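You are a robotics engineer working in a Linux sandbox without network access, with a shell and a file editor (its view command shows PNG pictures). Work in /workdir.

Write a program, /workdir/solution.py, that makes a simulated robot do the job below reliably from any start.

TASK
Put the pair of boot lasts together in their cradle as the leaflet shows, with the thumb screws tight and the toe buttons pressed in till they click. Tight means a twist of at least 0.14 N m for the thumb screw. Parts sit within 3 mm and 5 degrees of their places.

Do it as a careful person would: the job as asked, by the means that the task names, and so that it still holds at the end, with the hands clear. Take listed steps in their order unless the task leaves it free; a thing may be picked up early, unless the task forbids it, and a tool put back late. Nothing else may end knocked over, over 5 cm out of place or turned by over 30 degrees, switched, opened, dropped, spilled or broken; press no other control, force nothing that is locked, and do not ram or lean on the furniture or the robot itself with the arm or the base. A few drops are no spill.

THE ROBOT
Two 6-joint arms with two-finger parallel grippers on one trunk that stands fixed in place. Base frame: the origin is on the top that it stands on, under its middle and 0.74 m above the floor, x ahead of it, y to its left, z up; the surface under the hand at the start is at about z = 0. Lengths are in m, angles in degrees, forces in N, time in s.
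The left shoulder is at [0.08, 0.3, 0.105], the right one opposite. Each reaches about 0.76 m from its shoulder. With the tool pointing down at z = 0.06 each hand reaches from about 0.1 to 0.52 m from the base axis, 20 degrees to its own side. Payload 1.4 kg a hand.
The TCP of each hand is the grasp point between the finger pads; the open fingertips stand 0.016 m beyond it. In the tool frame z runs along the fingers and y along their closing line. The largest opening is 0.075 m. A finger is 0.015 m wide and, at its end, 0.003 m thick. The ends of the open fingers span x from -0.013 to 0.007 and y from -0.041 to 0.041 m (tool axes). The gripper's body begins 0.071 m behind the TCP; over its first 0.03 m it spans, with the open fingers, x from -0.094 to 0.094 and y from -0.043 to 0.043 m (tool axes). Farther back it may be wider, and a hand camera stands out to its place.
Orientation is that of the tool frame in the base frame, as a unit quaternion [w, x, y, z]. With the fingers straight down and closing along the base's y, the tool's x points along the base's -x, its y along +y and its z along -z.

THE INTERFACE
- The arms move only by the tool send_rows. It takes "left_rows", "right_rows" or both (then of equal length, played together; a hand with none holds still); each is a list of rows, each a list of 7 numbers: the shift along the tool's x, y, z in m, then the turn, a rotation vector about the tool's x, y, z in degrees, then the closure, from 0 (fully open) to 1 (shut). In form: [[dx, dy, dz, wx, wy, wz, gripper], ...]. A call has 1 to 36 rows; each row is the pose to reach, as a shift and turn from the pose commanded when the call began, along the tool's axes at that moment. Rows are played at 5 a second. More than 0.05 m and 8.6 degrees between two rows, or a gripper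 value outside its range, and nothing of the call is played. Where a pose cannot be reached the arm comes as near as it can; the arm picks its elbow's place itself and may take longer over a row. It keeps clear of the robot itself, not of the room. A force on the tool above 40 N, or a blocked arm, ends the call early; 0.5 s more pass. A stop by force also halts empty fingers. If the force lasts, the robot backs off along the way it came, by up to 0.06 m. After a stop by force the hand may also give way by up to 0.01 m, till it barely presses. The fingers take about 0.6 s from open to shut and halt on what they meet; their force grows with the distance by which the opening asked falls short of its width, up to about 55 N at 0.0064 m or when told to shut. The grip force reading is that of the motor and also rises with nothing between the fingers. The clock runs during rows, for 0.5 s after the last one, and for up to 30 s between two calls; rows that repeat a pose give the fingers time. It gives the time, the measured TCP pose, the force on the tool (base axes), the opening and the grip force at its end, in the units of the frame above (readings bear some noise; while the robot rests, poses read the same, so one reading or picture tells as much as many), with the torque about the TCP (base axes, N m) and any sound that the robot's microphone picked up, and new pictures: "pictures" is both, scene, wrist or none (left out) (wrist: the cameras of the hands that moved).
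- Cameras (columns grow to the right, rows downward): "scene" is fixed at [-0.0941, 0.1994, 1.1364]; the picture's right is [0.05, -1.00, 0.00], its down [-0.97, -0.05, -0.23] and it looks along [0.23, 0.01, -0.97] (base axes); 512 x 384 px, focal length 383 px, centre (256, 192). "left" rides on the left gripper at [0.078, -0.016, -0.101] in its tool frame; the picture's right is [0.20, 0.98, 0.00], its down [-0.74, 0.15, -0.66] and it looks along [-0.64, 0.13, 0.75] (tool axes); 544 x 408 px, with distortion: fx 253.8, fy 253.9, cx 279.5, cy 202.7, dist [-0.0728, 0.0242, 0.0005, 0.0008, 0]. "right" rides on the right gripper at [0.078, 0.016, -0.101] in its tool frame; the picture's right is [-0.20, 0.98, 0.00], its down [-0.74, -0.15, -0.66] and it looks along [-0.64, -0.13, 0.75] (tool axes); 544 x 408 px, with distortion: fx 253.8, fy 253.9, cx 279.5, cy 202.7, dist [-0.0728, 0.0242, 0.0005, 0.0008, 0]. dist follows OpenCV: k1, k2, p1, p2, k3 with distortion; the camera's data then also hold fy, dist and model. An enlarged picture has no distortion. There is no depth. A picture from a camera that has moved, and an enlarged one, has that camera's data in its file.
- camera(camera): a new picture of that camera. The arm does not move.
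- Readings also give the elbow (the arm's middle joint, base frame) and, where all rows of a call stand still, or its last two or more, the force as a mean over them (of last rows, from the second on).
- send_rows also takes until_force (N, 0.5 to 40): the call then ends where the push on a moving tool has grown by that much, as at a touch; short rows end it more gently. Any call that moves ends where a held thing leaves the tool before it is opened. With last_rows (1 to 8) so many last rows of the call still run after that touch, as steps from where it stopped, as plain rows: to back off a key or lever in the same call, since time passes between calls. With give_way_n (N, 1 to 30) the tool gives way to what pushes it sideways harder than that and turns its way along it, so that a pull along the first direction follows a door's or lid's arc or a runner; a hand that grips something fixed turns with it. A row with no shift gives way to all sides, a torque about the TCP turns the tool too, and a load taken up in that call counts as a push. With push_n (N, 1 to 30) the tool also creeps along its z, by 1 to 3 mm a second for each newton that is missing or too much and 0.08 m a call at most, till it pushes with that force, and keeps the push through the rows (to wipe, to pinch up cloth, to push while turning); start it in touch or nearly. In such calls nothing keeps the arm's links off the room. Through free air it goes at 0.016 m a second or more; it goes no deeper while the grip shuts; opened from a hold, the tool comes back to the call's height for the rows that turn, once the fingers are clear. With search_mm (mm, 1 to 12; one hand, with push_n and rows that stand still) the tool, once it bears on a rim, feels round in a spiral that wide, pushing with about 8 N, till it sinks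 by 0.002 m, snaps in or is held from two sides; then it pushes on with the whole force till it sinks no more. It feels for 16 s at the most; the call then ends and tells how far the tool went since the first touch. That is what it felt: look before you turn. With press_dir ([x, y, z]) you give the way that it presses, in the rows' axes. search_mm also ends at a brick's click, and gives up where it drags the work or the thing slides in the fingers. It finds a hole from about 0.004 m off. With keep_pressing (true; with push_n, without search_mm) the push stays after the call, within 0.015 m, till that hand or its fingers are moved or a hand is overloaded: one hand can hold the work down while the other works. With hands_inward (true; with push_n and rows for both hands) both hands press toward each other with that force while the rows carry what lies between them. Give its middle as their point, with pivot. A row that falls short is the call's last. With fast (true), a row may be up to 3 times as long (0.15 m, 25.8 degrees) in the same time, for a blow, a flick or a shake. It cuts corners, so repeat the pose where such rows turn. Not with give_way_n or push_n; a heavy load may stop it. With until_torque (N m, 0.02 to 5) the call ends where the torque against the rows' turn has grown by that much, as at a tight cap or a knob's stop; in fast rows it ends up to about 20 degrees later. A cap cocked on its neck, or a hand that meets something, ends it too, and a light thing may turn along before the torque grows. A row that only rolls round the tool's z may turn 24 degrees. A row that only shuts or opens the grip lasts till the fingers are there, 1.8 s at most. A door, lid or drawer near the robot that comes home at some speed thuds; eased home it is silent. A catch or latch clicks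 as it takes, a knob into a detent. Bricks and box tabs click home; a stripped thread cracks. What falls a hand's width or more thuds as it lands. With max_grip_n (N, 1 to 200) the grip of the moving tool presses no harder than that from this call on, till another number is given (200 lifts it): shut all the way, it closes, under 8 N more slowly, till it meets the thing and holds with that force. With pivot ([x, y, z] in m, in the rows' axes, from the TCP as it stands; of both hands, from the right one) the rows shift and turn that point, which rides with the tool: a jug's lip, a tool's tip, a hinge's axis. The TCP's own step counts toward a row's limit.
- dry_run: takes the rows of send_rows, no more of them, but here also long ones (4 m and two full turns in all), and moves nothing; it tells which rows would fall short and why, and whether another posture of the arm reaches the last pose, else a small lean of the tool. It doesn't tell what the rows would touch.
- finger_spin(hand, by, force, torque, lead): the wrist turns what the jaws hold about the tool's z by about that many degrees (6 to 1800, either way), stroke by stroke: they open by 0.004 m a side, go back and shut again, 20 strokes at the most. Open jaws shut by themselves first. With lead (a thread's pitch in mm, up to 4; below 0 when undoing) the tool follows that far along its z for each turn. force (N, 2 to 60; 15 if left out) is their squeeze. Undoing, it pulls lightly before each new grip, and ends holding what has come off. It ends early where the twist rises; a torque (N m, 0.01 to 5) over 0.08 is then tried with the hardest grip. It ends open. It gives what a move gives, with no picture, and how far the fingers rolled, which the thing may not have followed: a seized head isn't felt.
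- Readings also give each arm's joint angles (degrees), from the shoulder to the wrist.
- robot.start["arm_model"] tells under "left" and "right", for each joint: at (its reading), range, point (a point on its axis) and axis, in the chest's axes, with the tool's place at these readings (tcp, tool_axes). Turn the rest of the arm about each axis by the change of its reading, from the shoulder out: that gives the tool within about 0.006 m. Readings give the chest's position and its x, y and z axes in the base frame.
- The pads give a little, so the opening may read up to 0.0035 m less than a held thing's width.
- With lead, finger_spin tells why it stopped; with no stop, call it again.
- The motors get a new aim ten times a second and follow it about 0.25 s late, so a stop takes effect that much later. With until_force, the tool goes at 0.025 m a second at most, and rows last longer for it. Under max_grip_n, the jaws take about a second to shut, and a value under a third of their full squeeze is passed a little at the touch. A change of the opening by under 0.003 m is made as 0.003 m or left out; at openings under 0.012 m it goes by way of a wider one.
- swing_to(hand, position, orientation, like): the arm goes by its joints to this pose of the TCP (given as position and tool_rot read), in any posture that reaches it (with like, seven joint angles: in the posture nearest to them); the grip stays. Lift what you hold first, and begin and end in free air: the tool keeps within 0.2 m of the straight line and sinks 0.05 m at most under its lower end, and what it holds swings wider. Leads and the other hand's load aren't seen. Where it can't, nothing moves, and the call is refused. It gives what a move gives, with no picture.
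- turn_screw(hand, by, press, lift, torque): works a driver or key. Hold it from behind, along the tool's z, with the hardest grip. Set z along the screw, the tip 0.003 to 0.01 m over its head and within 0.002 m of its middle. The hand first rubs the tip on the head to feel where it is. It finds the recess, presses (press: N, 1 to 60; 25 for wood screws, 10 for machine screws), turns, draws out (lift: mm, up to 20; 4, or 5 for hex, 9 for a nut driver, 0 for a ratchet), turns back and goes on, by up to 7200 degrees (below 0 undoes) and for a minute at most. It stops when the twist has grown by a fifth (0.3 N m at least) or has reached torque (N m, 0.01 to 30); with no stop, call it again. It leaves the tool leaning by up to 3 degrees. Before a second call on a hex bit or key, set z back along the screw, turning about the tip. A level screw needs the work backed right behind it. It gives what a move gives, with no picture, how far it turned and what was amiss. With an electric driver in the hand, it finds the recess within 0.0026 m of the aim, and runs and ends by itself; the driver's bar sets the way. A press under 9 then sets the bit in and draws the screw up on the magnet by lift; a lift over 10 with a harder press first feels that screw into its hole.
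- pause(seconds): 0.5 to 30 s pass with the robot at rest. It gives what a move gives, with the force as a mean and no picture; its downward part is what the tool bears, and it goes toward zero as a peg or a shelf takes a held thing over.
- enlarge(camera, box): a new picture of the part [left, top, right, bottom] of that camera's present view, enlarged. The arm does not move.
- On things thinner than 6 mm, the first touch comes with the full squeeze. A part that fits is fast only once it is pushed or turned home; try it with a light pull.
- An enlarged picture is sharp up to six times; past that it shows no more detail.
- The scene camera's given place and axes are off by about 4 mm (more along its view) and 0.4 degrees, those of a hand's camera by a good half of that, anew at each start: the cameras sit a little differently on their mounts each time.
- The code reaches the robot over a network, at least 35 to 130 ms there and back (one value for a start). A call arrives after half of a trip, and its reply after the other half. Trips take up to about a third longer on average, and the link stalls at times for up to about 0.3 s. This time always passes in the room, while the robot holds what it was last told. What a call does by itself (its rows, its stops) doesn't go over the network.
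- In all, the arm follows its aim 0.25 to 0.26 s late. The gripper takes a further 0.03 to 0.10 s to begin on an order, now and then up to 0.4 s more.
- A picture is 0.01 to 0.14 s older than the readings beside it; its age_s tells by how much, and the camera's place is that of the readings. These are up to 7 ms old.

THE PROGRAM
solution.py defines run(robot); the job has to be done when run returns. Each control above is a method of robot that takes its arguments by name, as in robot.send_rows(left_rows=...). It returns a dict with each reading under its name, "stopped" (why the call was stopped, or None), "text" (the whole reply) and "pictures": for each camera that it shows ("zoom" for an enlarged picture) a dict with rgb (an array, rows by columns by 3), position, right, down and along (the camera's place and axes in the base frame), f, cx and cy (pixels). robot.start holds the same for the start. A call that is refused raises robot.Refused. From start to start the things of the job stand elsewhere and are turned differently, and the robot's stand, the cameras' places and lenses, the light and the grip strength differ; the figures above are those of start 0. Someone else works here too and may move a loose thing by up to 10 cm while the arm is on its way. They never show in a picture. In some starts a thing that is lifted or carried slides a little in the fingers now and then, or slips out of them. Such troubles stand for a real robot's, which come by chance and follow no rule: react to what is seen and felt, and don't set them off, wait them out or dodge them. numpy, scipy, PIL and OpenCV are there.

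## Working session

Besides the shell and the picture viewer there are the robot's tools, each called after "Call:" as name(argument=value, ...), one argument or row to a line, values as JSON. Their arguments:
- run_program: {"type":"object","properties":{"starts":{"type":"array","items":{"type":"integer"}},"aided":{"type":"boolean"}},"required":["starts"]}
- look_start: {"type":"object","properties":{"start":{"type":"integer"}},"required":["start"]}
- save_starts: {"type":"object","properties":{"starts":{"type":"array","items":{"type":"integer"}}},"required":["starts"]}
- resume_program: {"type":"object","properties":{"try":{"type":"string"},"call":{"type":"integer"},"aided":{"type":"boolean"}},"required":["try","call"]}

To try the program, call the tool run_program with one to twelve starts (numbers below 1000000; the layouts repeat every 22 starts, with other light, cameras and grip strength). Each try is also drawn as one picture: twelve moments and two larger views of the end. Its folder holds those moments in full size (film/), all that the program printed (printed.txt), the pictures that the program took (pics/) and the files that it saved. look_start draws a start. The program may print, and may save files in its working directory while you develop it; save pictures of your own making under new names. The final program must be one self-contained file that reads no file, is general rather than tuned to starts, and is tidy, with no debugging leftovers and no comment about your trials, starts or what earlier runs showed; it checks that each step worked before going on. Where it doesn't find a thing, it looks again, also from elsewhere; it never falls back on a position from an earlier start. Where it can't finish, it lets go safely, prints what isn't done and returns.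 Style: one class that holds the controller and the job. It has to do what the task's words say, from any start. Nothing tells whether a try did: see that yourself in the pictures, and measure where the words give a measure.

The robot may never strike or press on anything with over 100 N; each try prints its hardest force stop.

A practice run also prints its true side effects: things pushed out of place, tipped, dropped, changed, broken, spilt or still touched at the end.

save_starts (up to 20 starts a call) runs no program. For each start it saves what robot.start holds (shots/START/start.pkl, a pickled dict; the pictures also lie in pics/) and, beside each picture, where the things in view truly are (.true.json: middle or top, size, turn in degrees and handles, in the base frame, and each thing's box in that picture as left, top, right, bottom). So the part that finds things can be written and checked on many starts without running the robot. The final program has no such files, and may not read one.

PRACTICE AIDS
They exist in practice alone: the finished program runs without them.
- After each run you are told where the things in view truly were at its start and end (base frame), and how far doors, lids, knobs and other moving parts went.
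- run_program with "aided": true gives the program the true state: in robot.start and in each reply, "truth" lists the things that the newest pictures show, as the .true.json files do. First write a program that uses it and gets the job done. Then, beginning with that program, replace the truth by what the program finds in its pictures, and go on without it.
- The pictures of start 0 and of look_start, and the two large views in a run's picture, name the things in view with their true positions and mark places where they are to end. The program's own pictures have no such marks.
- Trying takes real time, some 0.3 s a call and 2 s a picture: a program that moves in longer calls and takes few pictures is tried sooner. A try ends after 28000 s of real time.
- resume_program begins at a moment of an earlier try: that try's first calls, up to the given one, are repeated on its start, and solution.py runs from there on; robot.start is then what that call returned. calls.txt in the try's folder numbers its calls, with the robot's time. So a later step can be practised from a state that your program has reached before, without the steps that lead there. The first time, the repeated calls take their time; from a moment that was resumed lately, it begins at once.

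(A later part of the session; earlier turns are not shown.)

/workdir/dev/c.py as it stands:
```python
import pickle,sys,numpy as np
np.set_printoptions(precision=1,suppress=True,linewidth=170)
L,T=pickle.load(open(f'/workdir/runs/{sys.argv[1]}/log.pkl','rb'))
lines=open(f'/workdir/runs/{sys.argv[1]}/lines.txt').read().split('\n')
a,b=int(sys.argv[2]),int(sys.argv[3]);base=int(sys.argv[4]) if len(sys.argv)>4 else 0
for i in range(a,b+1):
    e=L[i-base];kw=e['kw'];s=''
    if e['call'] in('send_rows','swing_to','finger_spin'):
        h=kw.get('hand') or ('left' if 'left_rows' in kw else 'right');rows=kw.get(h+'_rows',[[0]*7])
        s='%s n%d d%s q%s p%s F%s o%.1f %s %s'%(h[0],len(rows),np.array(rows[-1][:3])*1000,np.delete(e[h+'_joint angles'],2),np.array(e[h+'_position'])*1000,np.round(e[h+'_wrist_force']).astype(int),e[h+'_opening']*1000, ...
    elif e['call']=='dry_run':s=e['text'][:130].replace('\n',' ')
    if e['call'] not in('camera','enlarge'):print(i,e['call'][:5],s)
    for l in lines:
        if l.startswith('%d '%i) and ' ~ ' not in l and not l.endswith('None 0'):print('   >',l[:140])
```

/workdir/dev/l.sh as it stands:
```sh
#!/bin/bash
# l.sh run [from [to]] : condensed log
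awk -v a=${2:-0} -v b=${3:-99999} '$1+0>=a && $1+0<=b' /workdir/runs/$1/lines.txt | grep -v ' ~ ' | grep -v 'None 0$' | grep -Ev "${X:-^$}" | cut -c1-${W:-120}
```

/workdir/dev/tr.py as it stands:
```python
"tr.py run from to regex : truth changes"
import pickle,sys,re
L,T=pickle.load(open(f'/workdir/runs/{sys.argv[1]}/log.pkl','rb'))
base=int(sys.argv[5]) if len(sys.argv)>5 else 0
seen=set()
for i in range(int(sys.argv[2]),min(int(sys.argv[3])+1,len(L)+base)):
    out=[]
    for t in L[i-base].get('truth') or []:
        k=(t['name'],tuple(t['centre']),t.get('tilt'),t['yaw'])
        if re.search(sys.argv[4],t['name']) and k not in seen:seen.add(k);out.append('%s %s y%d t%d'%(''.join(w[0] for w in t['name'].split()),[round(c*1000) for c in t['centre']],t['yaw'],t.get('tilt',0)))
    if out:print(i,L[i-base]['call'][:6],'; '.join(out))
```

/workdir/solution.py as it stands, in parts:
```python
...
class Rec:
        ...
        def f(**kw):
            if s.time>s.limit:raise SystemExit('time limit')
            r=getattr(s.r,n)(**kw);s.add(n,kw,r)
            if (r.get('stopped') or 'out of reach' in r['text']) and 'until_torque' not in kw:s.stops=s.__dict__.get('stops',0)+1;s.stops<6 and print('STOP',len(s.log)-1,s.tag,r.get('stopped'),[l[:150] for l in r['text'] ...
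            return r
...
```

View /workdir/runs/032_start0/film.png

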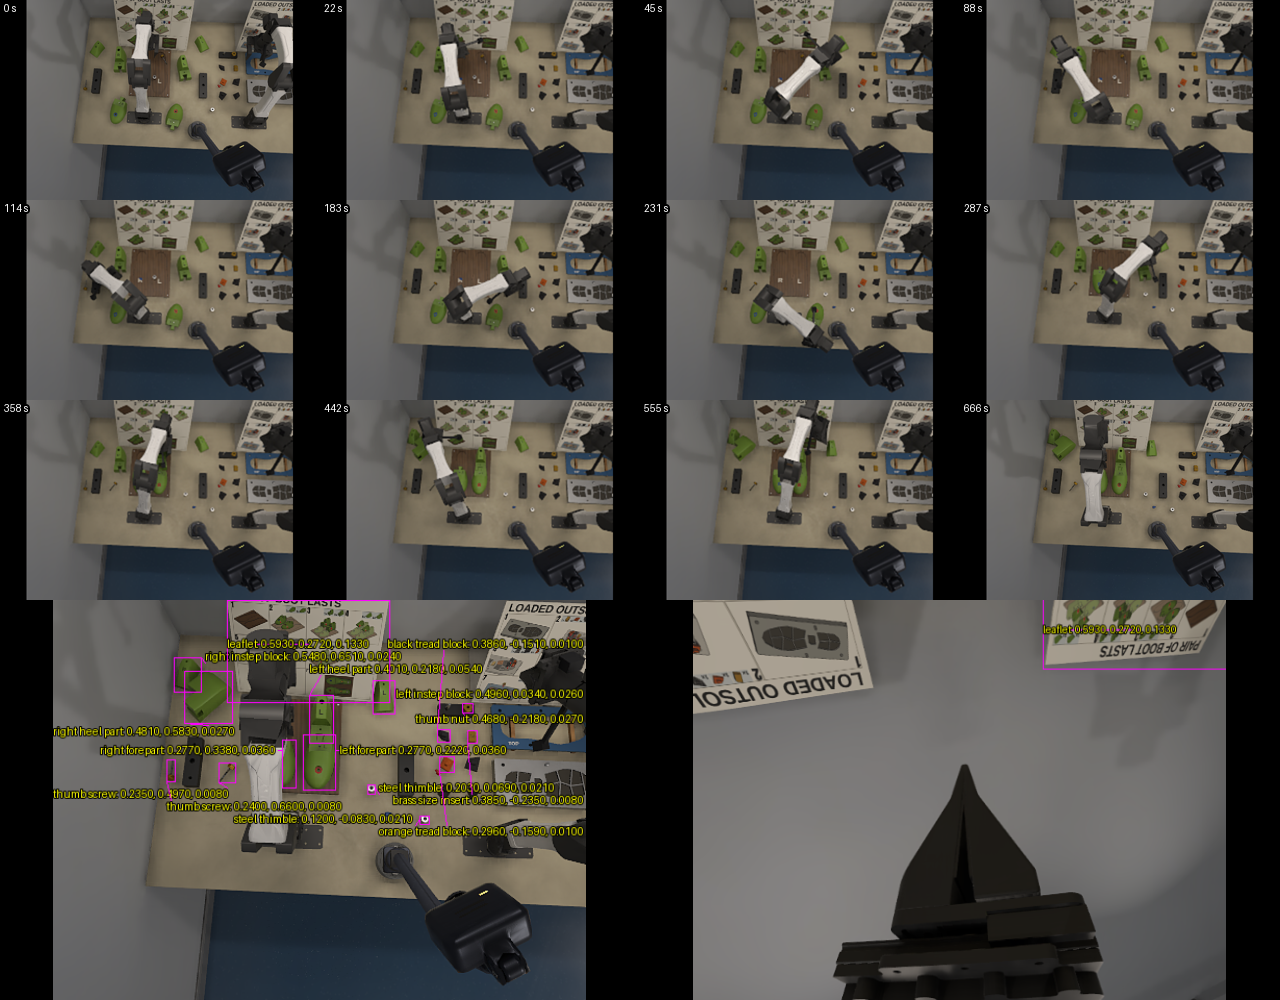

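```bash
cd /workdir/dev; python3 c.py 032_start0 272 290 | cut -c1-220; python3 tr.py 032_start0 262 292 'right heel|right instep'; for r in 032_start3 032_start8; do echo == $r; X='aim|stage|reg |fallen|in hand|snap|     \[' W=110 ./l.sh $r 100 ; done
```

```text
273 send_ l n5 d[-0.8  2.2 20.6] q[-34.3  27.2  85.6  73.6  82.2 -40.2] p[329.  489.9  63.2] F[0 0 0] o64.4  
274 send_ l n3 d[0. 0. 0.] q[-34.4  27.2  85.6  73.6  82.1 -40.2] p[328.7 490.6  62.9] F[ 0 -2  1] o50.0  
   > 274 closed right heel 0.05 [-0.0003 0.0001 -0.0002 -0.0015 0.0007 -0.0014]
275 send_ l n6 d[ -0.3  -8.5 -49. ] q[-34.2  23.   83.6  77.3  82.8 -40.1] p[324.9 488.8  96.2] F[ 0  1 -6] o50.0  
   > 276 in hand [0.27 -0.11 -0.09 -0.20 0.47 0.12]
277 dry_r every row is in reach
278 send_ l n18 d[-58.2  59.7  18.4] q[-18.8   8.8 145.8 -30.  119.2 -74.5] p[377.9 533.3  47.6] F[ 0  0 -6] o50.0  
280 send_ l n5 d[  0.5 -20.   14.6] q[-18.5  16.9 147.1 -45.9 121.8 -74.6] p[387.7 539.8  37.3] F[ 0  1 -2] o50.0  
281 send_ l n3 d[ 1.3 -3.7  4.9] q[-19.   18.4 147.1 -48.8 121.4 -75.2] p[389.3 543.7  36.2] F[ 0 -1 -2] o50.0  
282 send_ l n3 d[ 1.3  0.5 -0.9] q[-19.1  18.3 146.8 -48.2 121.3 -75.5] p[389.8 544.1  36.3] F[ 1  0 -4] o50.0  
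283 send_ l n3 d[0. 0. 0.] q[-19.1  17.7 146.6 -49.5 121.8 -75.5] p[392.9 546.2  46.6] F[-1  0 -1] o63.9  
284 send_ l n8 d[ -1.7   7.7 -77.4] q[ -9.4  -1.1 156.1 -42.4 131.4 -69.9] p[358.  492.5  92.7] F[ 0  1 -1] o63.9  
   > 285 fallen? [0.47 0.55 0.01] 1
   > 285 fallen? [0.50 0.63 0.06] 1
   > 285 fallen? [0.55 0.56 0.03] 1
286 send_ l n3 d[0. 0. 0.] q[ -9.4  -1.1 156.3 -42.7 131.4 -70. ] p[357.2 492.5  92.3] F[0 2 0] o0.0  
287 dry_r every row is in reach
288 send_ l n25 d[-146.7   71.1   14.5] q[-24.2   8.7  96.5  34.6  85.6  63.8] p[492.1 436.6 166.4] F[ 0  0 -1] o0.0  
   > 289 fallen? [0.49 0.55 0.01] 2
   > 289     [0.79 0.92] [-0.10 -0.99 0.05] [463.5 544.3 33.8] 3.89
290 dry_r every row is in reach
262 send_r rhp [384, 509, 26] y173 t99; rib [470, 619, 24] y145 t0
274 send_r rhp [384, 509, 26] y173 t98
275 send_r rhp [380, 509, 62] y173 t96
278 send_r rhp [439, 532, 58] y148 t28
280 send_r rhp [447, 540, 55] y150 t22
281 send_r rhp [450, 542, 56] y150 t21
282 send_r rhp [450, 543, 55] y150 t21
283 send_r rhp [454, 547, 56] y150 t27; rib [522, 616, 24] y151 t0
284 send_r rhp [481, 583, 27] y138 t93; rib [548, 651, 24] y165 t0
== 032_start3
118 seated? left fore [1.02 0.97 0.30 0.37 -0.15 -0.37]
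118 DONE left fore
118 move right fore (left 0.8 None 42 0)
126 closed right fore 0.0252 [0.0006 0.0005 -0.0006 0.0065 -0.0018 -0.0014]
137 move right fore (left 1.2 None 42 0)
144 closed right fore 0.0252 [0.0011 -0.0006 -0.0012 0.0005 -0.0023 0.0011]
160 seated? right fore [-0.49 0.17 0.02 -0.21 0.06 -0.03]
160 DONE right fore
160 move left heel (left 0.8 None 75 0)
170 closed left heel 0.0595 [-0.0016 0.0021 0.0036 0.0062 0.0043 0.0033]
175 DROP left heel 4 8
176 slipped left heel [0.36 0.17 0.09]
182 move left heel (left 10 29 64 0)
190 closed left heel 0.05 [-0.0005 0.0000 -0.0004 0.0051 -0.0055 0.0038]
205 move left heel (left 11.1 20 64 0)
213 closed left heel 0.0497 [-0.0000 -0.0007 0.0017 0.0018 0.0050 0.0009]
228 move left heel (left 11.5 20 64 0)
236 closed left heel 0.0497 [-0.0011 -0.0001 -0.0005 0.0026 -0.0027 0.0014]
251 move left heel (left 11.6 20 64 0)
261 closed left heel 0.0497 [0.0004 -0.0017 0.0010 0.0035 0.0015 0.0003]
276 move left heel (left 11.6 20 64 0)
284 closed left heel 0.05 [0.0004 0.0013 -0.0005 -0.0027 -0.0055 -0.0015]
299 move left heel (left 11.5 20 64 0)
307 closed left heel 0.0497 [0.0006 0.0009 -0.0005 -0.0018 -0.0074 0.0007]
322 move left heel (left 11.6 20 64 0)
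332 closed left heel 0.05 [0.0002 0.0030 -0.0040 -0.0110 -0.0025 -0.0009]
347 move left heel (left 1 None 75 0)
353 instep ((r 0.41))
355 closed left heel 0.0588 [-0.0003 0.0011 0.0002 0.0029 0.0033 -0.0040]
360 DROP left heel 3 10
361 slipped left heel [0.31 0.08 0.09]
364 heel ((l 0.88) (r 0.53))
364 move left heel (left 0.8 None 75 0)
372 closed left heel 0.0592 [0.0006 -0.0003 0.0002 0.0066 0.0011 -0.0006]
395 seated? left heel [0.44 0.02 -0.81 0.11 -0.19 -0.16]
395 DONE left heel
395 move right heel (left 0.6 None 75 0)
403 closed right heel 0.0581 [-0.0001 -0.0001 -0.0000 -0.0010 0.0011 0.0006]
408 DROP right heel 4 8
409 slipped right heel [0.36 0.31 0.09]
415 move right heel (left 12.7 20 64 0)
424 closed right heel 0.05 [-0.0011 -0.0000 -0.0005 -0.0015 0.0021 -0.0010]
429 slipped right heel [0.34 0.41 0.11]
435 move right heel (left 12.6 20 64 0)
444 closed right heel 0.05 [-0.0004 0.0005 -0.0007 0.0065 -0.0012 -0.0015]
459 move right heel (left 0.8 None 75 0)
467 closed right heel 0.0584 [-0.0002 0.0004 -0.0006 0.0011 0.0038 0.0059]
472 DROP right heel 4 18
473 slipped right heel [0.36 0.07 0.19]
476 heel ((r 0.87) (l 0.51))
476 move right heel (left 0.9 None 75 0)
485 closed right heel 0.0581 [-0.0008 -0.0004 -0.0001 -0.0012 0.0014 -0.0004]
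509 seated? right heel [-0.44 -0.23 0.00 0.20 -0.14 0.26]
509 DONE right heel
511 move left instep (right 3.1 None 72 0)
519 closed left instep 0.0556 [0.0005 -0.0010 0.0004 -0.0015 -0.0019 0.0037]
524 DROP left instep 3 16
525 slipped left instep [0.37 0.05 0.13]
531 instep ((l 0.88) (l 0.51) (r 0.5) (r 0.49))
531 move left instep (left 0.8 None 72 0)
539 closed left instep 0.0556 [-0.0004 0.0008 0.0001 0.0059 0.0006 -0.0038]
544 DROP left instep 4 16
545 slipped left instep [0.37 0.03 0.24]
548 instep ((r 0.44) (r 0.4))
551 move left instep (left 0.7 None 72 0)
559 closed left instep 0.0563 [0.0007 -0.0012 0.0010 -0.0026 -0.0017 -0.0021]
586 seated? left instep [0.27 0.26 -0.09 0.06 0.02 -0.13]
586 DONE left instep
586 move right instep (left 6.8 None 72 0)
594 closed right instep 0.0486 [-0.0003 0.0009 0.0016 0.0032 0.0023 0.0010]
599 DROP right instep 3 16
600 slipped right instep [0.40 0.46 0.16]
603 instep ((r 0.86) (r 0.86) (r 0.84) (l 0.58) (l 0.57))
603 move right instep (left 0.7 None 72 0)
611 closed right instep 0.0563 [-0.0002 -0.0006 0.0011 -0.0030 -0.0017 0.0065]
616 DROP right instep 7 12
617 slipped right instep [0.30 0.30 0.14]
626 instep ((r 0.4))
644 move right instep (left 10 0 66 0.012)
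654 closed right instep 0.056 [-0.0012 0.0035 0.0024 0.0093 0.0012 -0.0031]
659 slipped right instep [0.32 -0.01 0.13]
662 instep ((r 0.95) (l 0.59) (l 0.5))
662 move right instep (left 0.6 None 72 0)
670 closed right instep 0.0567 [-0.0010 0.0009 0.0006 0.0031 -0.0000 -0.0003]
672 slipped right instep [0.36 -0.00 0.05]
675 instep ((l 0.41))
678 move right instep (left 0.8 None 72 0)
688 closed right instep 0.0553 [0.0008 0.0007 -0.0004 0.0020 0.0010 0.0016]
712 seated? right instep [0.59 0.68 0.12 0.25 0.01 -0.20]
712 DONE right instep
== 032_start8
100 closed left thimble 0.0186 [0.0009 0.0012 0.0001 0.0004 -0.0027 0.0020]
114 move right button (left 8.9 90 24 0)
125 closed right button 0.0127 [0.0005 0.0003 0.0002 0.0000 0.0003 0.0012]
139 move left fore (left 0.2 None 42 0)
149 closed left fore 0.0254 [-0.0001 -0.0002 -0.0004 -0.0025 0.0016 -0.0013]
154 DROP left fore 9 20
155 slipped left fore [0.24 0.21 0.05]
161 move left fore (left 0.2 None 42 0)
169 closed left fore 0.0254 [-0.0003 0.0011 0.0002 0.0071 0.0029 0.0031]
189 seated? left fore [0.72 0.04 0.28 0.30 -0.06 -0.12]
189 DONE left fore
189 move right fore (left 4.2 0 42 0)
196 closed right fore 0.0254 [0.0004 0.0014 0.0003 0.0056 -0.0056 0.0021]
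207 move right fore (left 0.2 None 42 0)
214 closed right fore 0.0254 [0.0004 0.0012 -0.0002 0.0082 0.0026 0.0072]
236 seated? right fore [0.34 -0.09 0.38 -0.33 -0.06 -0.01]
236 DONE right fore
236 move left heel (left 0.8 None 75 0)
244 closed left heel 0.0586 [-0.0013 0.0008 0.0004 0.0038 0.0025 -0.0015]
249 DROP left heel 3 9
250 slipped left heel [0.39 0.16 0.10]
256 move left heel (left 12.4 20 64 0)
264 closed left heel 0.0499 [0.0002 0.0006 0.0002 0.0014 0.0034 -0.0043]
275 heel ((l 0.8) (r 0.54))
275 move left heel (left 0.7 None 75 0)
283 closed left heel 0.0583 [0.0016 0.0000 -0.0005 0.0018 -0.0051 -0.0051]
288 DROP left heel 4 10
289 slipped left heel [0.40 0.17 0.10]
295 move left heel (left 12.3 20 64 0)
303 closed left heel 0.0499 [-0.0006 -0.0009 0.0009 0.0007 -0.0023 0.0050]
305 slipped left heel [0.42 0.14 0.09]
311 move left heel (left 12.4 20 64 0)
319 closed left heel 0.0499 [-0.0006 -0.0009 0.0009 0.0007 0.0035 0.0074]
334 move left heel (left 0.7 None 75 0)
342 closed left heel 0.0589 [-0.0004 -0.0009 0.0008 -0.0080 0.0041 -0.0014]
364 seated? left heel [0.46 0.02 -0.58 0.15 -0.22 -0.16]
364 DONE left heel
364 move right heel (left 0.7 None 75 0)
372 closed right heel 0.058 [-0.0010 -0.0006 -0.0002 -0.0031 0.0040 0.0028]
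377 DROP right heel 4 8
378 slipped right heel [0.39 0.36 0.09]
384 move right heel (left 0.8 None 75 0)
393 closed right heel 0.0586 [-0.0015 0.0006 0.0007 0.0011 0.0037 -0.0030]
398 DROP right heel 6 9
399 slipped right heel [0.39 0.34 0.09]
400 seated? right heel False
402 seated? right heel False
408 move right heel (left 12.6 20 64 0)
416 closed right heel 0.0499 [-0.0002 -0.0016 -0.0000 0.0035 0.0045 0.0041]
431 move right heel (left 1 None 75 0)
440 closed right heel 0.0586 [-0.0002 -0.0001 -0.0005 -0.0051 0.0010 -0.0056]
461 seated? right heel [0.26 -0.04 -0.30 0.22 -0.17 0.05]
461 DONE right heel
461 move left instep (left 1.3 None 72 0)
471 closed left instep 0.0564 [0.0012 -0.0006 0.0012 -0.0000 -0.0040 0.0014]
476 DROP left instep 7 18
477 slipped left instep [0.37 0.14 0.31]
480 instep ((l 0.69) (l 0.68) (r 0.5) (r 0.49))
480 move left instep (left 2.9 None 72 0)
490 closed left instep 0.0524 [0.0007 -0.0004 0.0001 -0.0002 0.0021 0.0023]
495 DROP left instep 4 20
496 slipped left instep [0.36 0.11 0.15]
499 instep ((l 0.79) (r 0.54))
499 move left instep (left 1.2 None 72 0)
508 closed left instep 0.0542 [-0.0004 0.0003 -0.0010 0.0036 0.0025 -0.0022]
510 slipped left instep [0.37 0.11 0.04]
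513 instep ((l 0.83) (r 0.42))
513 move left instep (left 1.7 None 72 0)
521 closed left instep 0.0546 [0.0010 0.0006 -0.0001 0.0012 0.0003 -0.0039]
546 seated? left instep [0.38 -0.28 -0.31 -0.04 -0.18 -0.23]
546 DONE left instep
546 move right instep (left 1.2 None 72 0)
553 closed right instep 0.0552 [0.0007 -0.0004 0.0003 0.0007 0.0022 0.0025]
558 DROP right instep 4 15
559 slipped right instep [0.43 0.48 0.22]
562 instep ((l 0.5) (l 0.44))
577 move right instep (left 4.2 None 72 0.026)
587 closed right instep 0.0456 [-0.0002 -0.0011 -0.0057 -0.0034 -0.0031 0.0024]
592 DROP right instep 5 11
593 slipped right instep [0.39 0.40 0.11]
596 instep ((l 0.41))
596 instep ((r 0.83) (l 0.56) (l 0.55) (l 0.51))
596 move right instep (left 1.1 None 72 0)
606 closed right instep 0.0552 [-0.0014 -0.0006 0.0002 -0.0004 0.0063 -0.0008]
625 seated? right instep [0.20 0.23 0.08 0.16 -0.11 -0.23]
625 DONE right instep
```

```bash
cd /workdir; cat src/c_wgrasp.py; grep -h -o 'side effects[^;]*;' runs/0[23]*/printed.txt | head; ls runs/032_start0 | head -20; ls runs/032_start4 2>/dev/null
```

```text
# ------------------------------------------------------------------------------------------ grasps and fits

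# For each kind of part, in millimetres. 'by' and 'toward' name a thing and a distance from the heel: these give the
# seat its place and its heading. 'approach' leads, in the seat's frame, to where the part is aimed, and 'stages'
# lead on to where it is let go; there it may stay 'slack' too high. 'depth' is how far it goes in, 'proud' how
# far it stands out till it is fastened and 'back' where the hand is clear of it.
HANDLING = {
    'fore': Record(by=('cradle', 220), toward=('cradle', 126), approach=((-1.5, 0, 45), (-1.5, 0, 11)),
                   stages=((-1.5, 0, 3), (1.5, 0, -2)), slack=2.5, depth=7, proud=0, back=55),
    'heel': Record(by=('fore', 126), toward=('cradle', 20), approach=((-2.5, 0, 78), (-2.5, 0, 54)),
                   stages=((-2.5, 0, 44), (1, 0, 42), (0.5, 0, 28), (0.3, 0, 11), (0, 0, -2)), slack=2.5, depth=49,
                   proud=0, back=75),
    'instep': Record(by=('fore', 153), toward=('heel', SCREW_HOLE), approach=((12, 0, 58), (6, 0, 17), (1, 0, 15)),
                     stages=((-1, 0, 13), (-0.5, 0, 5), (0, 0, -2)), slack=2.5, depth=10, proud=0, back=55),
    'screw': Record(by=('instep', SCREW_HOLE), toward=('instep', 0), approach=((0, 0, 80), (0, 0, 57)),
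                    stages=((0, 0, 47), (0, 0, 36), (0, 0, 24)), slack=2.5, depth=53, proud=5, back=45),
    'thimble': Record(by=('heel', BORE), toward=('heel', 0), approach=((0, 0, 60), (0, 0, 38)),
                      stages=((0, 0, 28), (0, 0, 19), (0, 0, 10)), slack=2.5, depth=34, proud=0, back=45),
    'button': Record(by=('fore', SOCKET), toward=('fore', 0), approach=((0, 0, 40), (0, 0, 13)),
                     stages=((0, 0, -1.5),), slack=4.5, depth=7, proud=0, back=45)}

# Ways to hold a part: its width between the fingers and their opening, in millimetres. For a turned part also the
# height on its axis where they close. Then by how many degrees the hand is turned over from its usual side.
# Only the first way seats a part; the others fetch it from awkward places or set it upright.
HOLDS = {'fore': ((26, 42), (26, 35), (26, 42, 0, 180)),
         'heel': ((54, 75), (54, 68), (54, 75, 0, 180), (50, 64, 0, 90)),
         'instep': ((54, 72), (54, 66), (54, 75, 0, 180), (48, 62, 0, 90)),
         'screw': ((22, 34, 0, 0), (22, 27.5, 0, 0), (6, 14, -16, 0), (6, 14, -28, 0)),
         'thimble': ((21, 33, 0, 0), (21, 26.5, 0, 0), (14, 24, -24, 0)),
         'button': ((14, 24, 2, 0), (14, 19.5, 0, 0), (19, 27, -3.5, 90), (19, 27, -3.5, -90))}
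LIFT = 45

# Ways to leave a part on the table: an axis, its tilt about it when let go and at rest, and how much that is disliked.
LEAVINGS = {'fore': ((Y, 0, 0, 0), (Y, 40, 0, 2), (Y, 62, 0, 4)),
            'heel': ((Y, 0, 0, 0), (X, 20, 0, 1), (X, -20, 0, 1), (X, 29, 0, 2), (X, -29, 0, 2), (Y, 45, 0, 3), (Y, -45, 0, 3)),
            'instep': ((Y, 0, 0, 0), (Y, 35, 0, 1), (Y, -35, 0, 1), (Y, 55, 0, 2), (X, 40, 0, 1), (X, -40, 0, 1)),
            'screw': ((Y, 82, 82, 0), (Y, 122, 82, 4)), 'thimble': ((Y, 0, 0, 0), (Y, 84, 84, 3), (Y, 122, 84, 5)),
            'button': ((Y, 90, 90, 0), (Y, 0, 0, 3), (Y, 112, 90, 4))}

# Where the blocks are pinched (distance from the heel, height), and where on the pads a turned part is held
# (tool x and z); each with how much it is disliked.
PINCHES = {'fore': ((117, 19, 0), (117, 27, 0.6), (117, 34, 1.5)), 'heel': ((70, 48, 0), (70, 62, 0.7), (70, 78, 1.5)),
           'instep': ((112, 66, 0), (112, 71, 0.4), (112, 78, 1.2))}
PAD_SPOTS = ((0, 7, 0), (0, 10, 0.3), (1, 12, 0.8), (1.5, 14, 1.5), (4, 14, 3), (-1, 14, 3))


def block_grasps(part, twist):
    """Across a block's flanks or its tenon, from above or from below; by its dowel; or from a side by sole and top."""
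    def place(along, across, height):
        return shift(*np.subtract((along, across * part.side, height), ORIGINS[part.kind]) * MM)

    if twist == 90:
        for along, across, heading, tilt in grid((102, 110, 126), (-16, -9, 9, 16), (0, 180), np.arange(-45, 46, 7.5)):
            if along > SLOT and part.kind == 'instep':
                break
            yield (place(along, across, ORIGINS[part.kind][2] + 24.5) @ turn(X, -90 * np.sign(across) * part.side)
                   @ turn(Z, heading) @ DOWN @ turn(Y, tilt) @ shift(0, 0, -8 * MM), abs(across) / 12 + (tilt / 30) ** 2)
        return
    tilts = np.arange(52.5, 300, 7.5) if twist else np.arange(-60, 46, 7.5)
    for along, height, dislike in PINCHES[part.kind]:
        middle = np.mean([flank(along, side, height - 8)[0, 1] for side in (1, -1)]) * (part.kind != 'fore')
        for heading, tilt, roll in grid((0, 180), tilts, [0] if part.kind == 'fore' or twist else (0, -11, 11)):
            yield (place(along, middle, height) @ turn(Z, heading) @ turn(X, roll) @ DOWN @ turn(Y, tilt)
                   @ shift(0, 0, -8 * MM), dislike + (not twist) * (tilt / 30) ** 2 + (roll / 7) ** 2)
    for heading, tilt in grid(np.arange(0, 360, 15), (-15, 0, 15)) if part.kind == 'fore' and not twist else []:
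        yield place(*DOWEL, DECK + 5) @ turn(Z, heading) @ DOWN @ turn(Y, tilt) @ shift(-1.5 * MM, 0, -12.5 * MM), 6


def hold_of(part, width, opening, height=0, twist=0):
    """A way to hold a part, with the tool poses in its frame that keep the open hand clear, and their dislikes."""
    found = block_grasps(part, twist) if part.kind in BLOCKS else [
        (shift(0, 0, height * MM) @ turn(X, twist) @ DOWN @ turn(Y, tilt) @ shift(-x * MM, 0, -z * MM), dislike)
        for tilt in np.arange(-180, 180, 7.5) for x, z, dislike in PAD_SPOTS]
    grasps, dislikes = map(np.array, zip(*found))
    spheres = hand_spheres(0, opening * MM)
    centres = apply(grasps[:, None] @ shift(0, 0, np.arange(0, -0.05, -0.01)), spheres[:, :3])
    gaps = cKDTree(part.shape.points).query(centres)[0] - spheres[:, 3]
    clear = (gaps - 0.06 * norm(spheres[:, :3] - [0, 0, 0.016]).clip(0, 0.05)).min((1, 2)) > 0
    return Record(width=width, opening=opening, back=HANDLING[part.kind].back, across=twist == 0,
                  grasps=grasps[clear], dislikes=dislikes[clear])


def lying(part, attitude, rest):
    """The pose in which a part with that attitude touches the table, on the spot about which it will tip to rest."""
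    foot = part.shape.points[[apply(attitude, part.shape.points)[:, 2].argmin()]]
    return shift(*(apply(rest, foot) * [1, 1, 0] - apply(attitude, foot))[0]) @ attitude


def steepness(option, poses):
    """For each grasp: how steeply the hand can come down on a part in one of these poses; 0 if the table is in the way."""
    spheres, tools = hand_spheres(option.arm.side, option.hold.opening * MM), poses[:, None] @ option.hold.grasps
    heights = apply(tools, spheres[:, :3])[..., 2] - spheres[:, 3] - leeway(spheres)
    return np.max((heights > 0).all(-1) * ramp(tools[..., 2, 2], -0.3, -1), 0)


def spins_of(part, places, step):
    """For each place of a part the poses that it can't be told from, beginning with one whose y is level."""
    if part.kind in BLOCKS:
        return places[:, None]
    first = np.degrees(np.arctan2(places[:, 2, 1], places[:, 2, 0]))
    return places[:, None] @ turn(Z, first[:, None] + np.arange(0, 360, step))


def attitudes_of(part):
    """How a part may be turned as it goes into its seat, and how much each way is disliked; a button may lean."""
    spins, leans = grid([0] if part.kind in BLOCKS else np.arange(0, 360, 15),
                        (0, -7.5, 7.5) if part.kind == 'button' else [0]).T
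    tip = shift(0, 0, part.shape.points[:, 2].min())
    return tip @ turn(Z, spins) @ turn(Y, leans) @ inverse(tip), np.abs(leans) / 6


def blindness(part, grasps):
    """How badly the hand's camera would show where a held screw's tip is, or the tenon under a held heel."""
    if part.kind == 'heel':
        tenon = apply(inverse(grasps @ camera_mount(part.side)), np.array([[85, 0, -10]]) * MM)[:, 0]
        return np.maximum(ramp(np.abs(tenon[:, 1] / tenon[:, 2]), 0.7, 1.5), 1.5 * (grasps[:, 0, 0] < 0))
    sideways = np.degrees(np.arccos(unit(apply(grasps, camera_mount(1)[None, :3, 3])[:, 0])[:, 2]))
    return 4 * (part.kind == 'screw') * (ramp(sideways, 27, 12) + ramp(sideways, 65, 90))
J_144.pkl
J_172.pkl
J_247.pkl
J_325.pkl
J_380.pkl
J_416.pkl
J_452.pkl
calls.txt
film
film.png
lines.txt
log.pkl
pics
printed.txt
solution.py
J_202.pkl
J_278.pkl
J_376.pkl
J_432.pkl
pics
printed.txt
solution.py
```

```bash
cd /workdir; cat runs/032_start4/printed.txt; ls runs/032_start4/pics | tail -3; cd dev; python3 tr.py 032_start3 188 345 'left heel' | cut -c1-60 | awk '{printf "%s | ", $0} NR%3==0{print ""}'
```

```text
473_left.png
477_left.json
477_left.png
188 camera lhp [344, 2, 25] y177 t99 | 190 send_r lhp [344, 2, 25] y178 t99 | 191 send_r lhp [338, 2, 57] y177 t97 | 
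194 send_r lhp [204, -1, 66] y180 t36 | 196 send_r lhp [212, -16, 57] y179 t31 | 197 send_r lhp [213, -18, 57] y179 t29 | 
198 send_r lhp [213, -18, 56] y179 t29 | 199 send_r lhp [213, -16, 56] y179 t27 | 200 send_r lhp [225, -28, 36] y-171 t79 | 
214 send_r lhp [216, -17, 64] y-171 t83 | 215 camera lhp [216, -16, 64] y-171 t83 | 217 send_r lhp [297, -2, 76] y-137 t25 | 
219 send_r lhp [305, 3, 59] y-135 t21 | 220 send_r lhp [307, 4, 59] y-134 t20 | 221 send_r lhp [307, 4, 59] y-133 t21 | 
222 send_r lhp [309, 8, 56] y-131 t17 | 223 send_r lhp [327, -22, 25] y-151 t99 | 236 send_r lhp [327, -23, 25] y-151 t99 | 
237 send_r lhp [323, -24, 57] y-151 t92 | 240 send_r lhp [298, 1, 75] y-137 t25 | 242 send_r lhp [305, 4, 59] y-134 t21 | 
243 send_r lhp [308, 4, 59] y-134 t20 | 244 send_r lhp [310, 4, 59] y-133 t20 | 245 send_r lhp [311, 8, 56] y-132 t17 | 
246 send_r lhp [326, -29, 25] y-153 t99 | 261 send_r lhp [325, -28, 26] y-153 t99 | 262 send_r lhp [320, -31, 58] y-154 t92 | 
265 send_r lhp [298, -1, 78] y-137 t24 | 267 send_r lhp [304, 3, 59] y-135 t22 | 268 send_r lhp [308, 4, 58] y-134 t20 | 
269 send_r lhp [309, 4, 58] y-134 t20 | 270 send_r lhp [310, 7, 56] y-133 t18 | 271 send_r lhp [326, -26, 25] y-156 t99 | 
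284 send_r lhp [327, -26, 25] y-155 t99 | 285 send_r lhp [321, -32, 56] y-156 t92 | 288 send_r lhp [302, 5, 70] y-137 t26 | 
290 send_r lhp [303, 3, 59] y-135 t22 | 292 send_r lhp [309, 4, 59] y-134 t20 | 293 send_r lhp [310, 7, 56] y-133 t19 | 
294 send_r lhp [323, -22, 25] y-157 t99 | 307 send_r lhp [323, -22, 25] y-156 t99 | 308 send_r lhp [316, -25, 55] y-157 t92 | 
311 send_r lhp [297, 5, 71] y-137 t25 | 313 send_r lhp [307, 4, 59] y-134 t21 | 315 send_r lhp [309, 4, 58] y-133 t20 | 
316 send_r lhp [309, 7, 55] y-132 t18 | 317 send_r lhp [323, -27, 25] y-150 t99 | 332 send_r lhp [324, -28, 25] y-149 t99 | 
333 send_r lhp [317, -29, 54] y-150 t92 | 336 send_r lhp [301, -6, 72] y-144 t25 | 338 send_r lhp [306, 3, 58] y-135 t21 | 
339 send_r lhp [306, 4, 59] y-134 t20 | 341 send_r lhp [307, 6, 56] y-134 t18 | 342 send_r lhp [280, 33, 49] y-136 t0 | 
```

```bash
cd /workdir; cat src/e_motion.py
```

```text
    # ------------------------------------------------------------------------------- room to move

    def arm_spheres(self, arm, postures, in_hand):
        """Centres and radii of spheres given in the tool frame, followed by those of the arm's links."""
        frames = links(arm.side, postures, self.foot(arm))
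        groups = {6: in_hand, **ARM_SPHERES}
        return (np.concatenate([apply(frames[link], spheres[:, :3]) for link, spheres in groups.items()], -2),
                np.concatenate([spheres[:, 3] for spheres in groups.values()]))

    def other(self, arm):
        return self.arms[arm is self.arms[0]]

    def standing_points(self, without=None, later=False):
        """Points on the robot's stand and on all other things that no hand holds; now, or when it is a part's turn."""
        clouds = [self.stand]
        for thing in [self.cradle] + self.parts:
            later = later and thing is not without
            if later and thing is not self.cradle:
                clouds.append(apply(self.seat(thing), thing.shape.points))
            elif thing.pose is not None and thing.holder is None and thing is not without:
                clouds.append(apply(thing.pose, thing.shape.points))
        return np.concatenate(clouds)

    def room(self, arm, without=None, floor=0.0, parked=False, later=False):
        """Everything that an arm has to keep clear of, with the other arm as it stands or as it will be parked."""
        other = self.other(arm)
        q = PARKED[other.name] if parked else self.true_posture(other)
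        spheres = np.r_[np.column_stack(self.arm_spheres(other, q, self.carried(other))),
                        [(*shoulder(other.side)[:2], z, 0.043) for z in (0.05, 0.1, 0.15, 0.19)]]
        clouds = [self.standing_points(without, later), self.clutter_points(),
                  sphere_points(spheres[spheres[:, 3] > 9 * MM] + [0, 0, 0, 0.018])]
        return Record(tree=cKDTree(np.concatenate(clouds), balanced_tree=False), floor=floor)

    def gaps(self, arm, postures, room, in_hand):
        """Free distance round each sphere of hand and arm, and then the guard's, for a stack of true postures."""
        centres, radii = self.arm_spheres(arm, postures, in_hand)
        free = np.minimum(room.tree.query(centres, distance_upper_bound=0.085, eps=0.1)[0], 0.085)
        free = np.minimum(free, centres[..., 2] - np.maximum(room.floor, self.support(centres)))
        free = np.minimum(free, self.wall - centres[..., 1])
        upper_arm, hand = links(arm.side, postures, self.foot(arm))[1], slice(len(in_hand))
        local = apply(inverse(upper_arm), centres[:, hand])
        free[:, hand] = np.minimum(free[:, hand], segment_distance(local, (0, 0, 0), (0, 0, 0.264)) - 0.04)
        return np.c_[free - radii, guard_gap(postures - arm.errors[OFFSET]) + GUARD_DOUBT]

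    def within_limits(self, arm, postures):
        """Degrees that true postures have to spare; negative out of reach, close above the shoulder or if barred."""
        q = postures - arm.errors[OFFSET]
        upper, lower, hand = np.moveaxis(np.cumsum(q[..., 1:4], -1) * DEGREE, -1, 0)
        ahead = 0.02 + 0.264 * np.sin(upper) + 0.245 * np.sin(lower) - 0.06 * np.cos(lower) + 0.074 * np.sin(hand)
        spare = np.nan_to_num(np.minimum(np.minimum(q - LOWEST, HIGHEST - q).min(-1), (ahead - 0.06) * 300), nan=-99)
        if arm.barred:
            spare = np.minimum(spare, cKDTree(arm.barred).query(np.nan_to_num(postures))[0] - SHUNNED)
        return spare

    def leaned(self, arm, tools):
        """A stack of tool poses, each leaning outward as far as the arm needs to reach it well."""
        axes = unit(np.cross(tools[:, :3, 3] - shoulder(arm.side), [0, 0, 1]))
        tools, spare = tools.copy(), self.within_limits(arm, self.postures(arm, tools))
        for _ in range(3):
            short = np.flatnonzero(spare < 8)
            if len(short):
                tried = pose(Rotation.from_rotvec(axes[short] * 5 * DEGREE).as_matrix() @ tools[short, :3, :3],
                             tools[short, :3, 3])
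                gained = self.within_limits(arm, self.postures(arm, tried))
                better = gained >= spare[short]
                tools[short[better]], spare[short[better]] = tried[better], gained[better]
        return tools

    def carried(self, arm, opening=None):
        """Spheres of the hand and of what it holds."""
        spheres = hand_spheres(arm.side, arm.opening if opening is None else opening)
        if arm.held is None:
            return spheres
        points = apply(arm.held.pose, thin(arm.held.shape.points, 0.016 if arm.held.kind in BLOCKS else 0.008))
        return np.r_[spheres, np.c_[points, np.full(len(points), 3 * MM)]]

    def free_way(self, arm, start, end, room, in_hand, margin):
        """Whether the straight way in joint space keeps the margin, or no less than its two ends do."""
        shares = np.linspace(0, 1, 3 + int(np.abs(end - start) @ JOINT_LEVERS / 0.03))
        postures = start + np.outer(shares, end - start)
        spare = self.within_limits(arm, postures)
        if spare.min() < min(0, spare[0], spare[-1]):
            return False
        gaps = self.gaps(arm, postures, room, in_hand)
        travel = shares[:, None] * (np.abs(end - start) @ JOINT_LEVERS)
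        needed = np.minimum(gaps[0] + 0.1 * travel, gaps[-1] + 0.1 * travel[::-1]) - 3 * MM
        return bool(np.all(gaps >= np.minimum(margin, needed)))

    def route(self, arm, goal, room, in_hand, margin):
        """Postures from the present one to the goal by a short free way, or None."""
        start = self.true_posture(arm)
        if self.free_way(arm, start, goal, room, in_hand, margin):
            return [start, goal]
        scales = self.random.uniform(0.15, 1, (900, 1))
        stops = start + self.random.random((900, 1)) * (goal - start)
        stops += scales * (self.random.normal(size=(900, 6)) * [12, 14, 14, 18, 12, 25] + [0, -14, -14, 0, 0, 0])
        stops = stops[self.within_limits(arm, stops) > 2]
        stops = stops[self.gaps(arm, stops, room, in_hand).min(1) > margin + 5 * MM]
        outward, inward = (np.abs(stops - end) @ JOINT_LEVERS for end in (start, goal))
        firsts, lasts = [], []
        for stop in stops[np.argsort(outward + inward)[:90]]:
            first, last = (self.free_way(arm, end, stop, room, in_hand, margin) for end in (start, goal))
            if first and last:
                return [start, stop, goal]
            for a, b in [(stop, b) for b in lasts[:3] if first] + [(a, stop) for a in firsts[:3] if last]:
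                if self.free_way(arm, a, b, room, in_hand, margin):
                    return [start, a, b, goal]
            firsts += [stop] * first
            lasts += [stop] * last
        return None

    # ------------------------------------------------------------------------------- moving

    def resync(self, arm):
        """Make the commanded pose known again, by commanding the pose that the arm reads."""
        q = np.clip(arm.q + arm.sag, LOWEST + 0.5, HIGHEST - 0.5)
        arm.command = tool_pose(arm.side, q)
        x, y, z, w = Rotation.from_matrix(arm.command[:3, :3]).as_quat().tolist()
        try:
            self.note(self.robot.swing_to(hand=arm.name, position=arm.command[:3, 3].tolist(),
                                          orientation=[w, x, y, z], like=np.insert(q, 2, 0).tolist()))
        except self.robot.Refused:
            arm.command = tool_pose(arm.side, arm.q)
            self.log('resync refused')

    def rows(self, arm, commands):
        twists = to_twist(inverse(arm.command) @ commands)
        rows = np.c_[twists[:, :3], unwound(twists[:, 3:]) / DEGREE, np.full(len(twists), arm.grip)]
        return {f'{arm.name}_rows': rows.tolist()}

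    def send(self, arm, commands, **options):
        """Play commanded tool poses as rows; gives the last reply, with 'complete' false if it ended early."""
        for first in range(0, len(commands), 36):
            rows = self.rows(arm, commands[first:first + 36])
            reply = self.note(self.robot.send_rows(**rows, pictures='none', **options))
            reply['complete'] = not reply['stopped'] and 'out of reach' not in reply['text']
            arm.command = commands[first:first + 36][-1]
            if not reply['complete']:
                self.resync(arm)
                break
        return reply

    def commands_for(self, arm, postures):
        """Tool poses to command so that the arm truly passes through these postures, and the last readings due."""
        lead, sense, leads, senses = np.zeros(6), arm.sense, [], []
        for step in np.diff(postures, axis=0, prepend=self.true_posture(arm)[None]):
            lead, sense = np.clip(lead + 6 * step, -1, 1), np.clip(sense + 5 * step, -1, 1)
            leads.append(lead)
            senses.append(sense)
        readings = postures - self.misreading(arm, postures, np.array(senses))
        aims = np.clip(readings + arm.sag + STICKING * np.array(leads), LOWEST + 0.3, HIGHEST - 0.3)
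        return tool_pose(arm.side, aims), readings[-1]

    def paced(self, commands, speed):
        """Rows along a finely sampled way that start and end gently; speed is in metres a second."""
        steps = to_twist(inverse(commands[:-1]) @ commands[1:])
        rows = np.maximum(norm(steps[:, :3]) / (speed / 5), norm(steps[:, 3:]) / (min(8, 2 + 30 * speed) * DEGREE))
        rows = np.r_[0, np.cumsum(rows + 1e-9)]
        count = int(np.ceil(rows[-1] + min(1.3, rows[-1])))
        pace = np.minimum(1, 0.55 * np.minimum(np.arange(count) + 1, count - np.arange(count) - 0.2))
        where = np.interp(np.cumsum(pace) / pace.sum() * rows[-1], rows, np.arange(len(rows)))
        before = np.minimum(where.astype(int), len(steps) - 1)
        return commands[before] @ from_twist(steps[before] * (where - before)[:, None])

    def follow(self, arm, legs, speed, learn=1.0, **options):
        """Move along legs of finely sampled true postures, and learn that share of the arm's sag at the end.

        A move that is to learn goes through free air; if it ends in a touch, the arm eases off.
        """
        commands, due = self.commands_for(arm, np.concatenate(legs))
        rows, last = [], arm.command
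        for leg in np.split(commands, np.cumsum([len(leg) for leg in legs[:-1]], dtype=int)):
            miss = to_twist(inverse(leg[0]) @ last)
            rows.append(self.paced(leg @ from_twist(np.outer(np.linspace(1, 0, len(leg)), miss)), speed))
            last = rows[-1][-1]
        reply = self.send(arm, np.concatenate(rows + [last[None]]), **options)
        self.log('~', learn, due - arm.q, (self.tool(arm)[:3, 3] - self.tool(arm, legs[-1][-1])[:3, 3]) / MM, legs[-1][-1] - legs[0][0])
        if reply['complete'] and learn and norm(reply[f'{arm.name}_wrist_force']) > TOUCH:
            self.log('touch', reply[f'{arm.name}_wrist_force'])
            reply['complete'] = False
            self.resync(arm)
        elif reply['complete']:
            arm.sag = np.clip(arm.sag + learn * np.clip(due - arm.q, -2.5, 2.5), -3, 3)
        return reply

    def steer(self, arm, goals, speed=0.05, learn=0.6, **options):
        """Move the tool straight through one or more poses; false if they are out of reach or the arm is stopped."""
        tools = np.r_[self.tool(arm)[None], np.reshape(goals, (-1, 4, 4))]
        legs = [self.postures(arm, blend(a, b, np.linspace(0, 1, 12))) for a, b in zip(tools, tools[1:])]
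        if np.isnan(legs).any():
            return False
        return self.follow(arm, legs, speed, learn, **options)['complete']

    def permitted(self, arm, way, onward):
        """Whether the robot would let an arm go a way and onward, once it is under way; bars what it won't."""
        postures = np.r_[way[np.linspace(0, len(way) - 1, 37 - len(onward)).astype(int)[1:]], onward]
        text = self.robot.dry_run(**self.rows(arm, self.commands_for(arm, postures)[0]))['text']
        short = [int(row) - 1 for row in re.findall(r'\d+', text.partition('(')[0])]
        short = [row for count, row in enumerate(short) if row != count or row > 8]
        on_way = [row for row in short if row < 36 - len(onward)]
        arm.barred += list(postures[on_way or short[-1:]])
        if short:
            self.log('barred', arm.name, postures[short[0]], short[0], len(short), guard_gap(postures[short[0]] - arm.errors[OFFSET]) / MM, text.partition('(')[2][:70])
        return not short

    def travel(self, arm, goal, room=None, onward=np.zeros((0, 6))):
        """Go to a true posture through free air; false if there is no way there and onward, or the arm was stopped."""
        room, in_hand = room or self.room(arm), self.carried(arm, max(arm.opening, FULL_OPENING * (1 - arm.grip)))
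        for margin in (0.022, 0.022, 0.012, 0.012, 0.006):
            if self.within_limits(arm, np.r_[goal[None], onward]).min() <= 0:
                break
            stops = self.route(arm, goal, room, in_hand, margin)
            legs = stops and [np.linspace(a, b, 40) for a, b in zip(stops, stops[1:])]
            if legs and self.permitted(arm, np.concatenate(legs), onward):
                reply = self.follow(arm, legs, 0.22, 0.85)
                if not reply['complete'] and 'left the tool' not in (reply['stopped'] or ''):
                    self.back_off(arm, np.concatenate(legs))
                return reply['complete']
        return False

    def back_off(self, arm, postures):
        """After a stop on a way, bar what lies just ahead and go a little way back."""
        along = np.cumsum(norm(np.diff(postures, axis=0, prepend=postures[:1])))
        here = along[norm(postures - self.true_posture(arm)).argmin()]
        arm.barred.append(postures[np.abs(along - here - 3).argmin()])
        self.follow(arm, [np.linspace(self.true_posture(arm), postures[np.abs(along - here + 8).argmin()], 12)], 0.08, 0)

    def set_opening(self, arm, opening, **options):
        grip = 1 - min(opening / FULL_OPENING, 1)
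        if abs(grip - arm.grip) > 0.01:
            arm.grip = grip
            self.send(arm, np.stack([arm.command] * 3), **options)

    def park(self, arm):
        """Lift an arm out of the way of the other one and of the fixed camera."""
        for _ in range(3):
            if np.abs(self.true_posture(arm) - PARKED[arm.name]).max() < 8 or self.travel(arm, PARKED[arm.name]):
                return
            arm.barred = [q for q in arm.barred if norm(q - PARKED[arm.name]) > 2 * SHUNNED]
            self.withdraw(arm, up=LIFT)

    def wake(self, arm):
        """Shut the fingers and rise from the pose in which the arm was left."""
        self.resync(arm)
        arm.grip = 1.0
        self.follow(arm, [np.linspace(self.true_posture(arm), PARKED[arm.name], 40)], 0.2)
```

```bash
cd /workdir/runs/032_start4; ls pics | grep png | tail -12; python3 - <<'EOF'
import cv2,glob,numpy as np
fs=sorted(glob.glob('pics/*.png'))[-9:]
ims=[cv2.putText(cv2.resize(cv2.imread(f),(408,306)),f[5:],(5,20),0,.6,(0,255,255),2) for f in fs]
cv2.imwrite('/workdir/tmp/m.png',np.vstack([np.hstack(ims[i:i+3]) for i in (0,3,6)]))
EOF
cd /workdir/dev; cat tr.py; ls -la --time-style=full-iso ../runs/032_start4/pics | tail -3;  ls -la --time-style=full-iso ../runs/032_start[038]/log.pkl ../runs/032_start4/solution.py
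```

```text
439_left.png
442_left.png
443_zoom.png
447_left.png
449_left.png
453_left.png
457_left.png
463_left.png
467_left.png
471_left.png
473_left.png
477_left.png
"tr.py run from to regex : truth changes"
import pickle,sys,re
L,T=pickle.load(open(f'/workdir/runs/{sys.argv[1]}/log.pkl','rb'))
base=int(sys.argv[5]) if len(sys.argv)>5 else 0
seen=set()
for i in range(int(sys.argv[2]),min(int(sys.argv[3])+1,len(L)+base)):
    out=[]
    for t in L[i-base].get('truth') or []:
        k=(t['name'],tuple(t['centre']),t.get('tilt'),t['yaw'])
        if re.search(sys.argv[4],t['name']) and k not in seen:seen.add(k);out.append('%s %s y%d t%d'%(''.join(w[0] for w in t['name'].split()),[round(c*1000) for c in t['centre']],t['yaw'],t.get('tilt',0)))
    if out:print(i,L[i-base]['call'][:6],'; '.join(out))
-rw-r--r-- 1 agent agent 329292 1970-01-01 00:00:00.000000000 +0000 473_left.png
-rw-r--r-- 1 agent agent    280 1970-01-01 00:00:00.000000000 +0000 477_left.json
-rw-r--r-- 1 agent agent 327933 1970-01-01 00:00:00.000000000 +0000 477_left.png
-rw-r--r-- 1 agent agent 39745502 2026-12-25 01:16:22.632536845 +0000 ../runs/032_start0/log.pkl
-rw-r--r-- 1 agent agent 63096022 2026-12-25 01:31:37.256575422 +0000 ../runs/032_start3/log.pkl
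-rw-r--r-- 1 agent agent   151157 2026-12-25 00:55:40.636157470 +0000 ../runs/032_start4/solution.py
-rw-r--r-- 1 agent agent 51090361 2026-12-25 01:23:51.272555768 +0000 ../runs/032_start8/log.pkl
```

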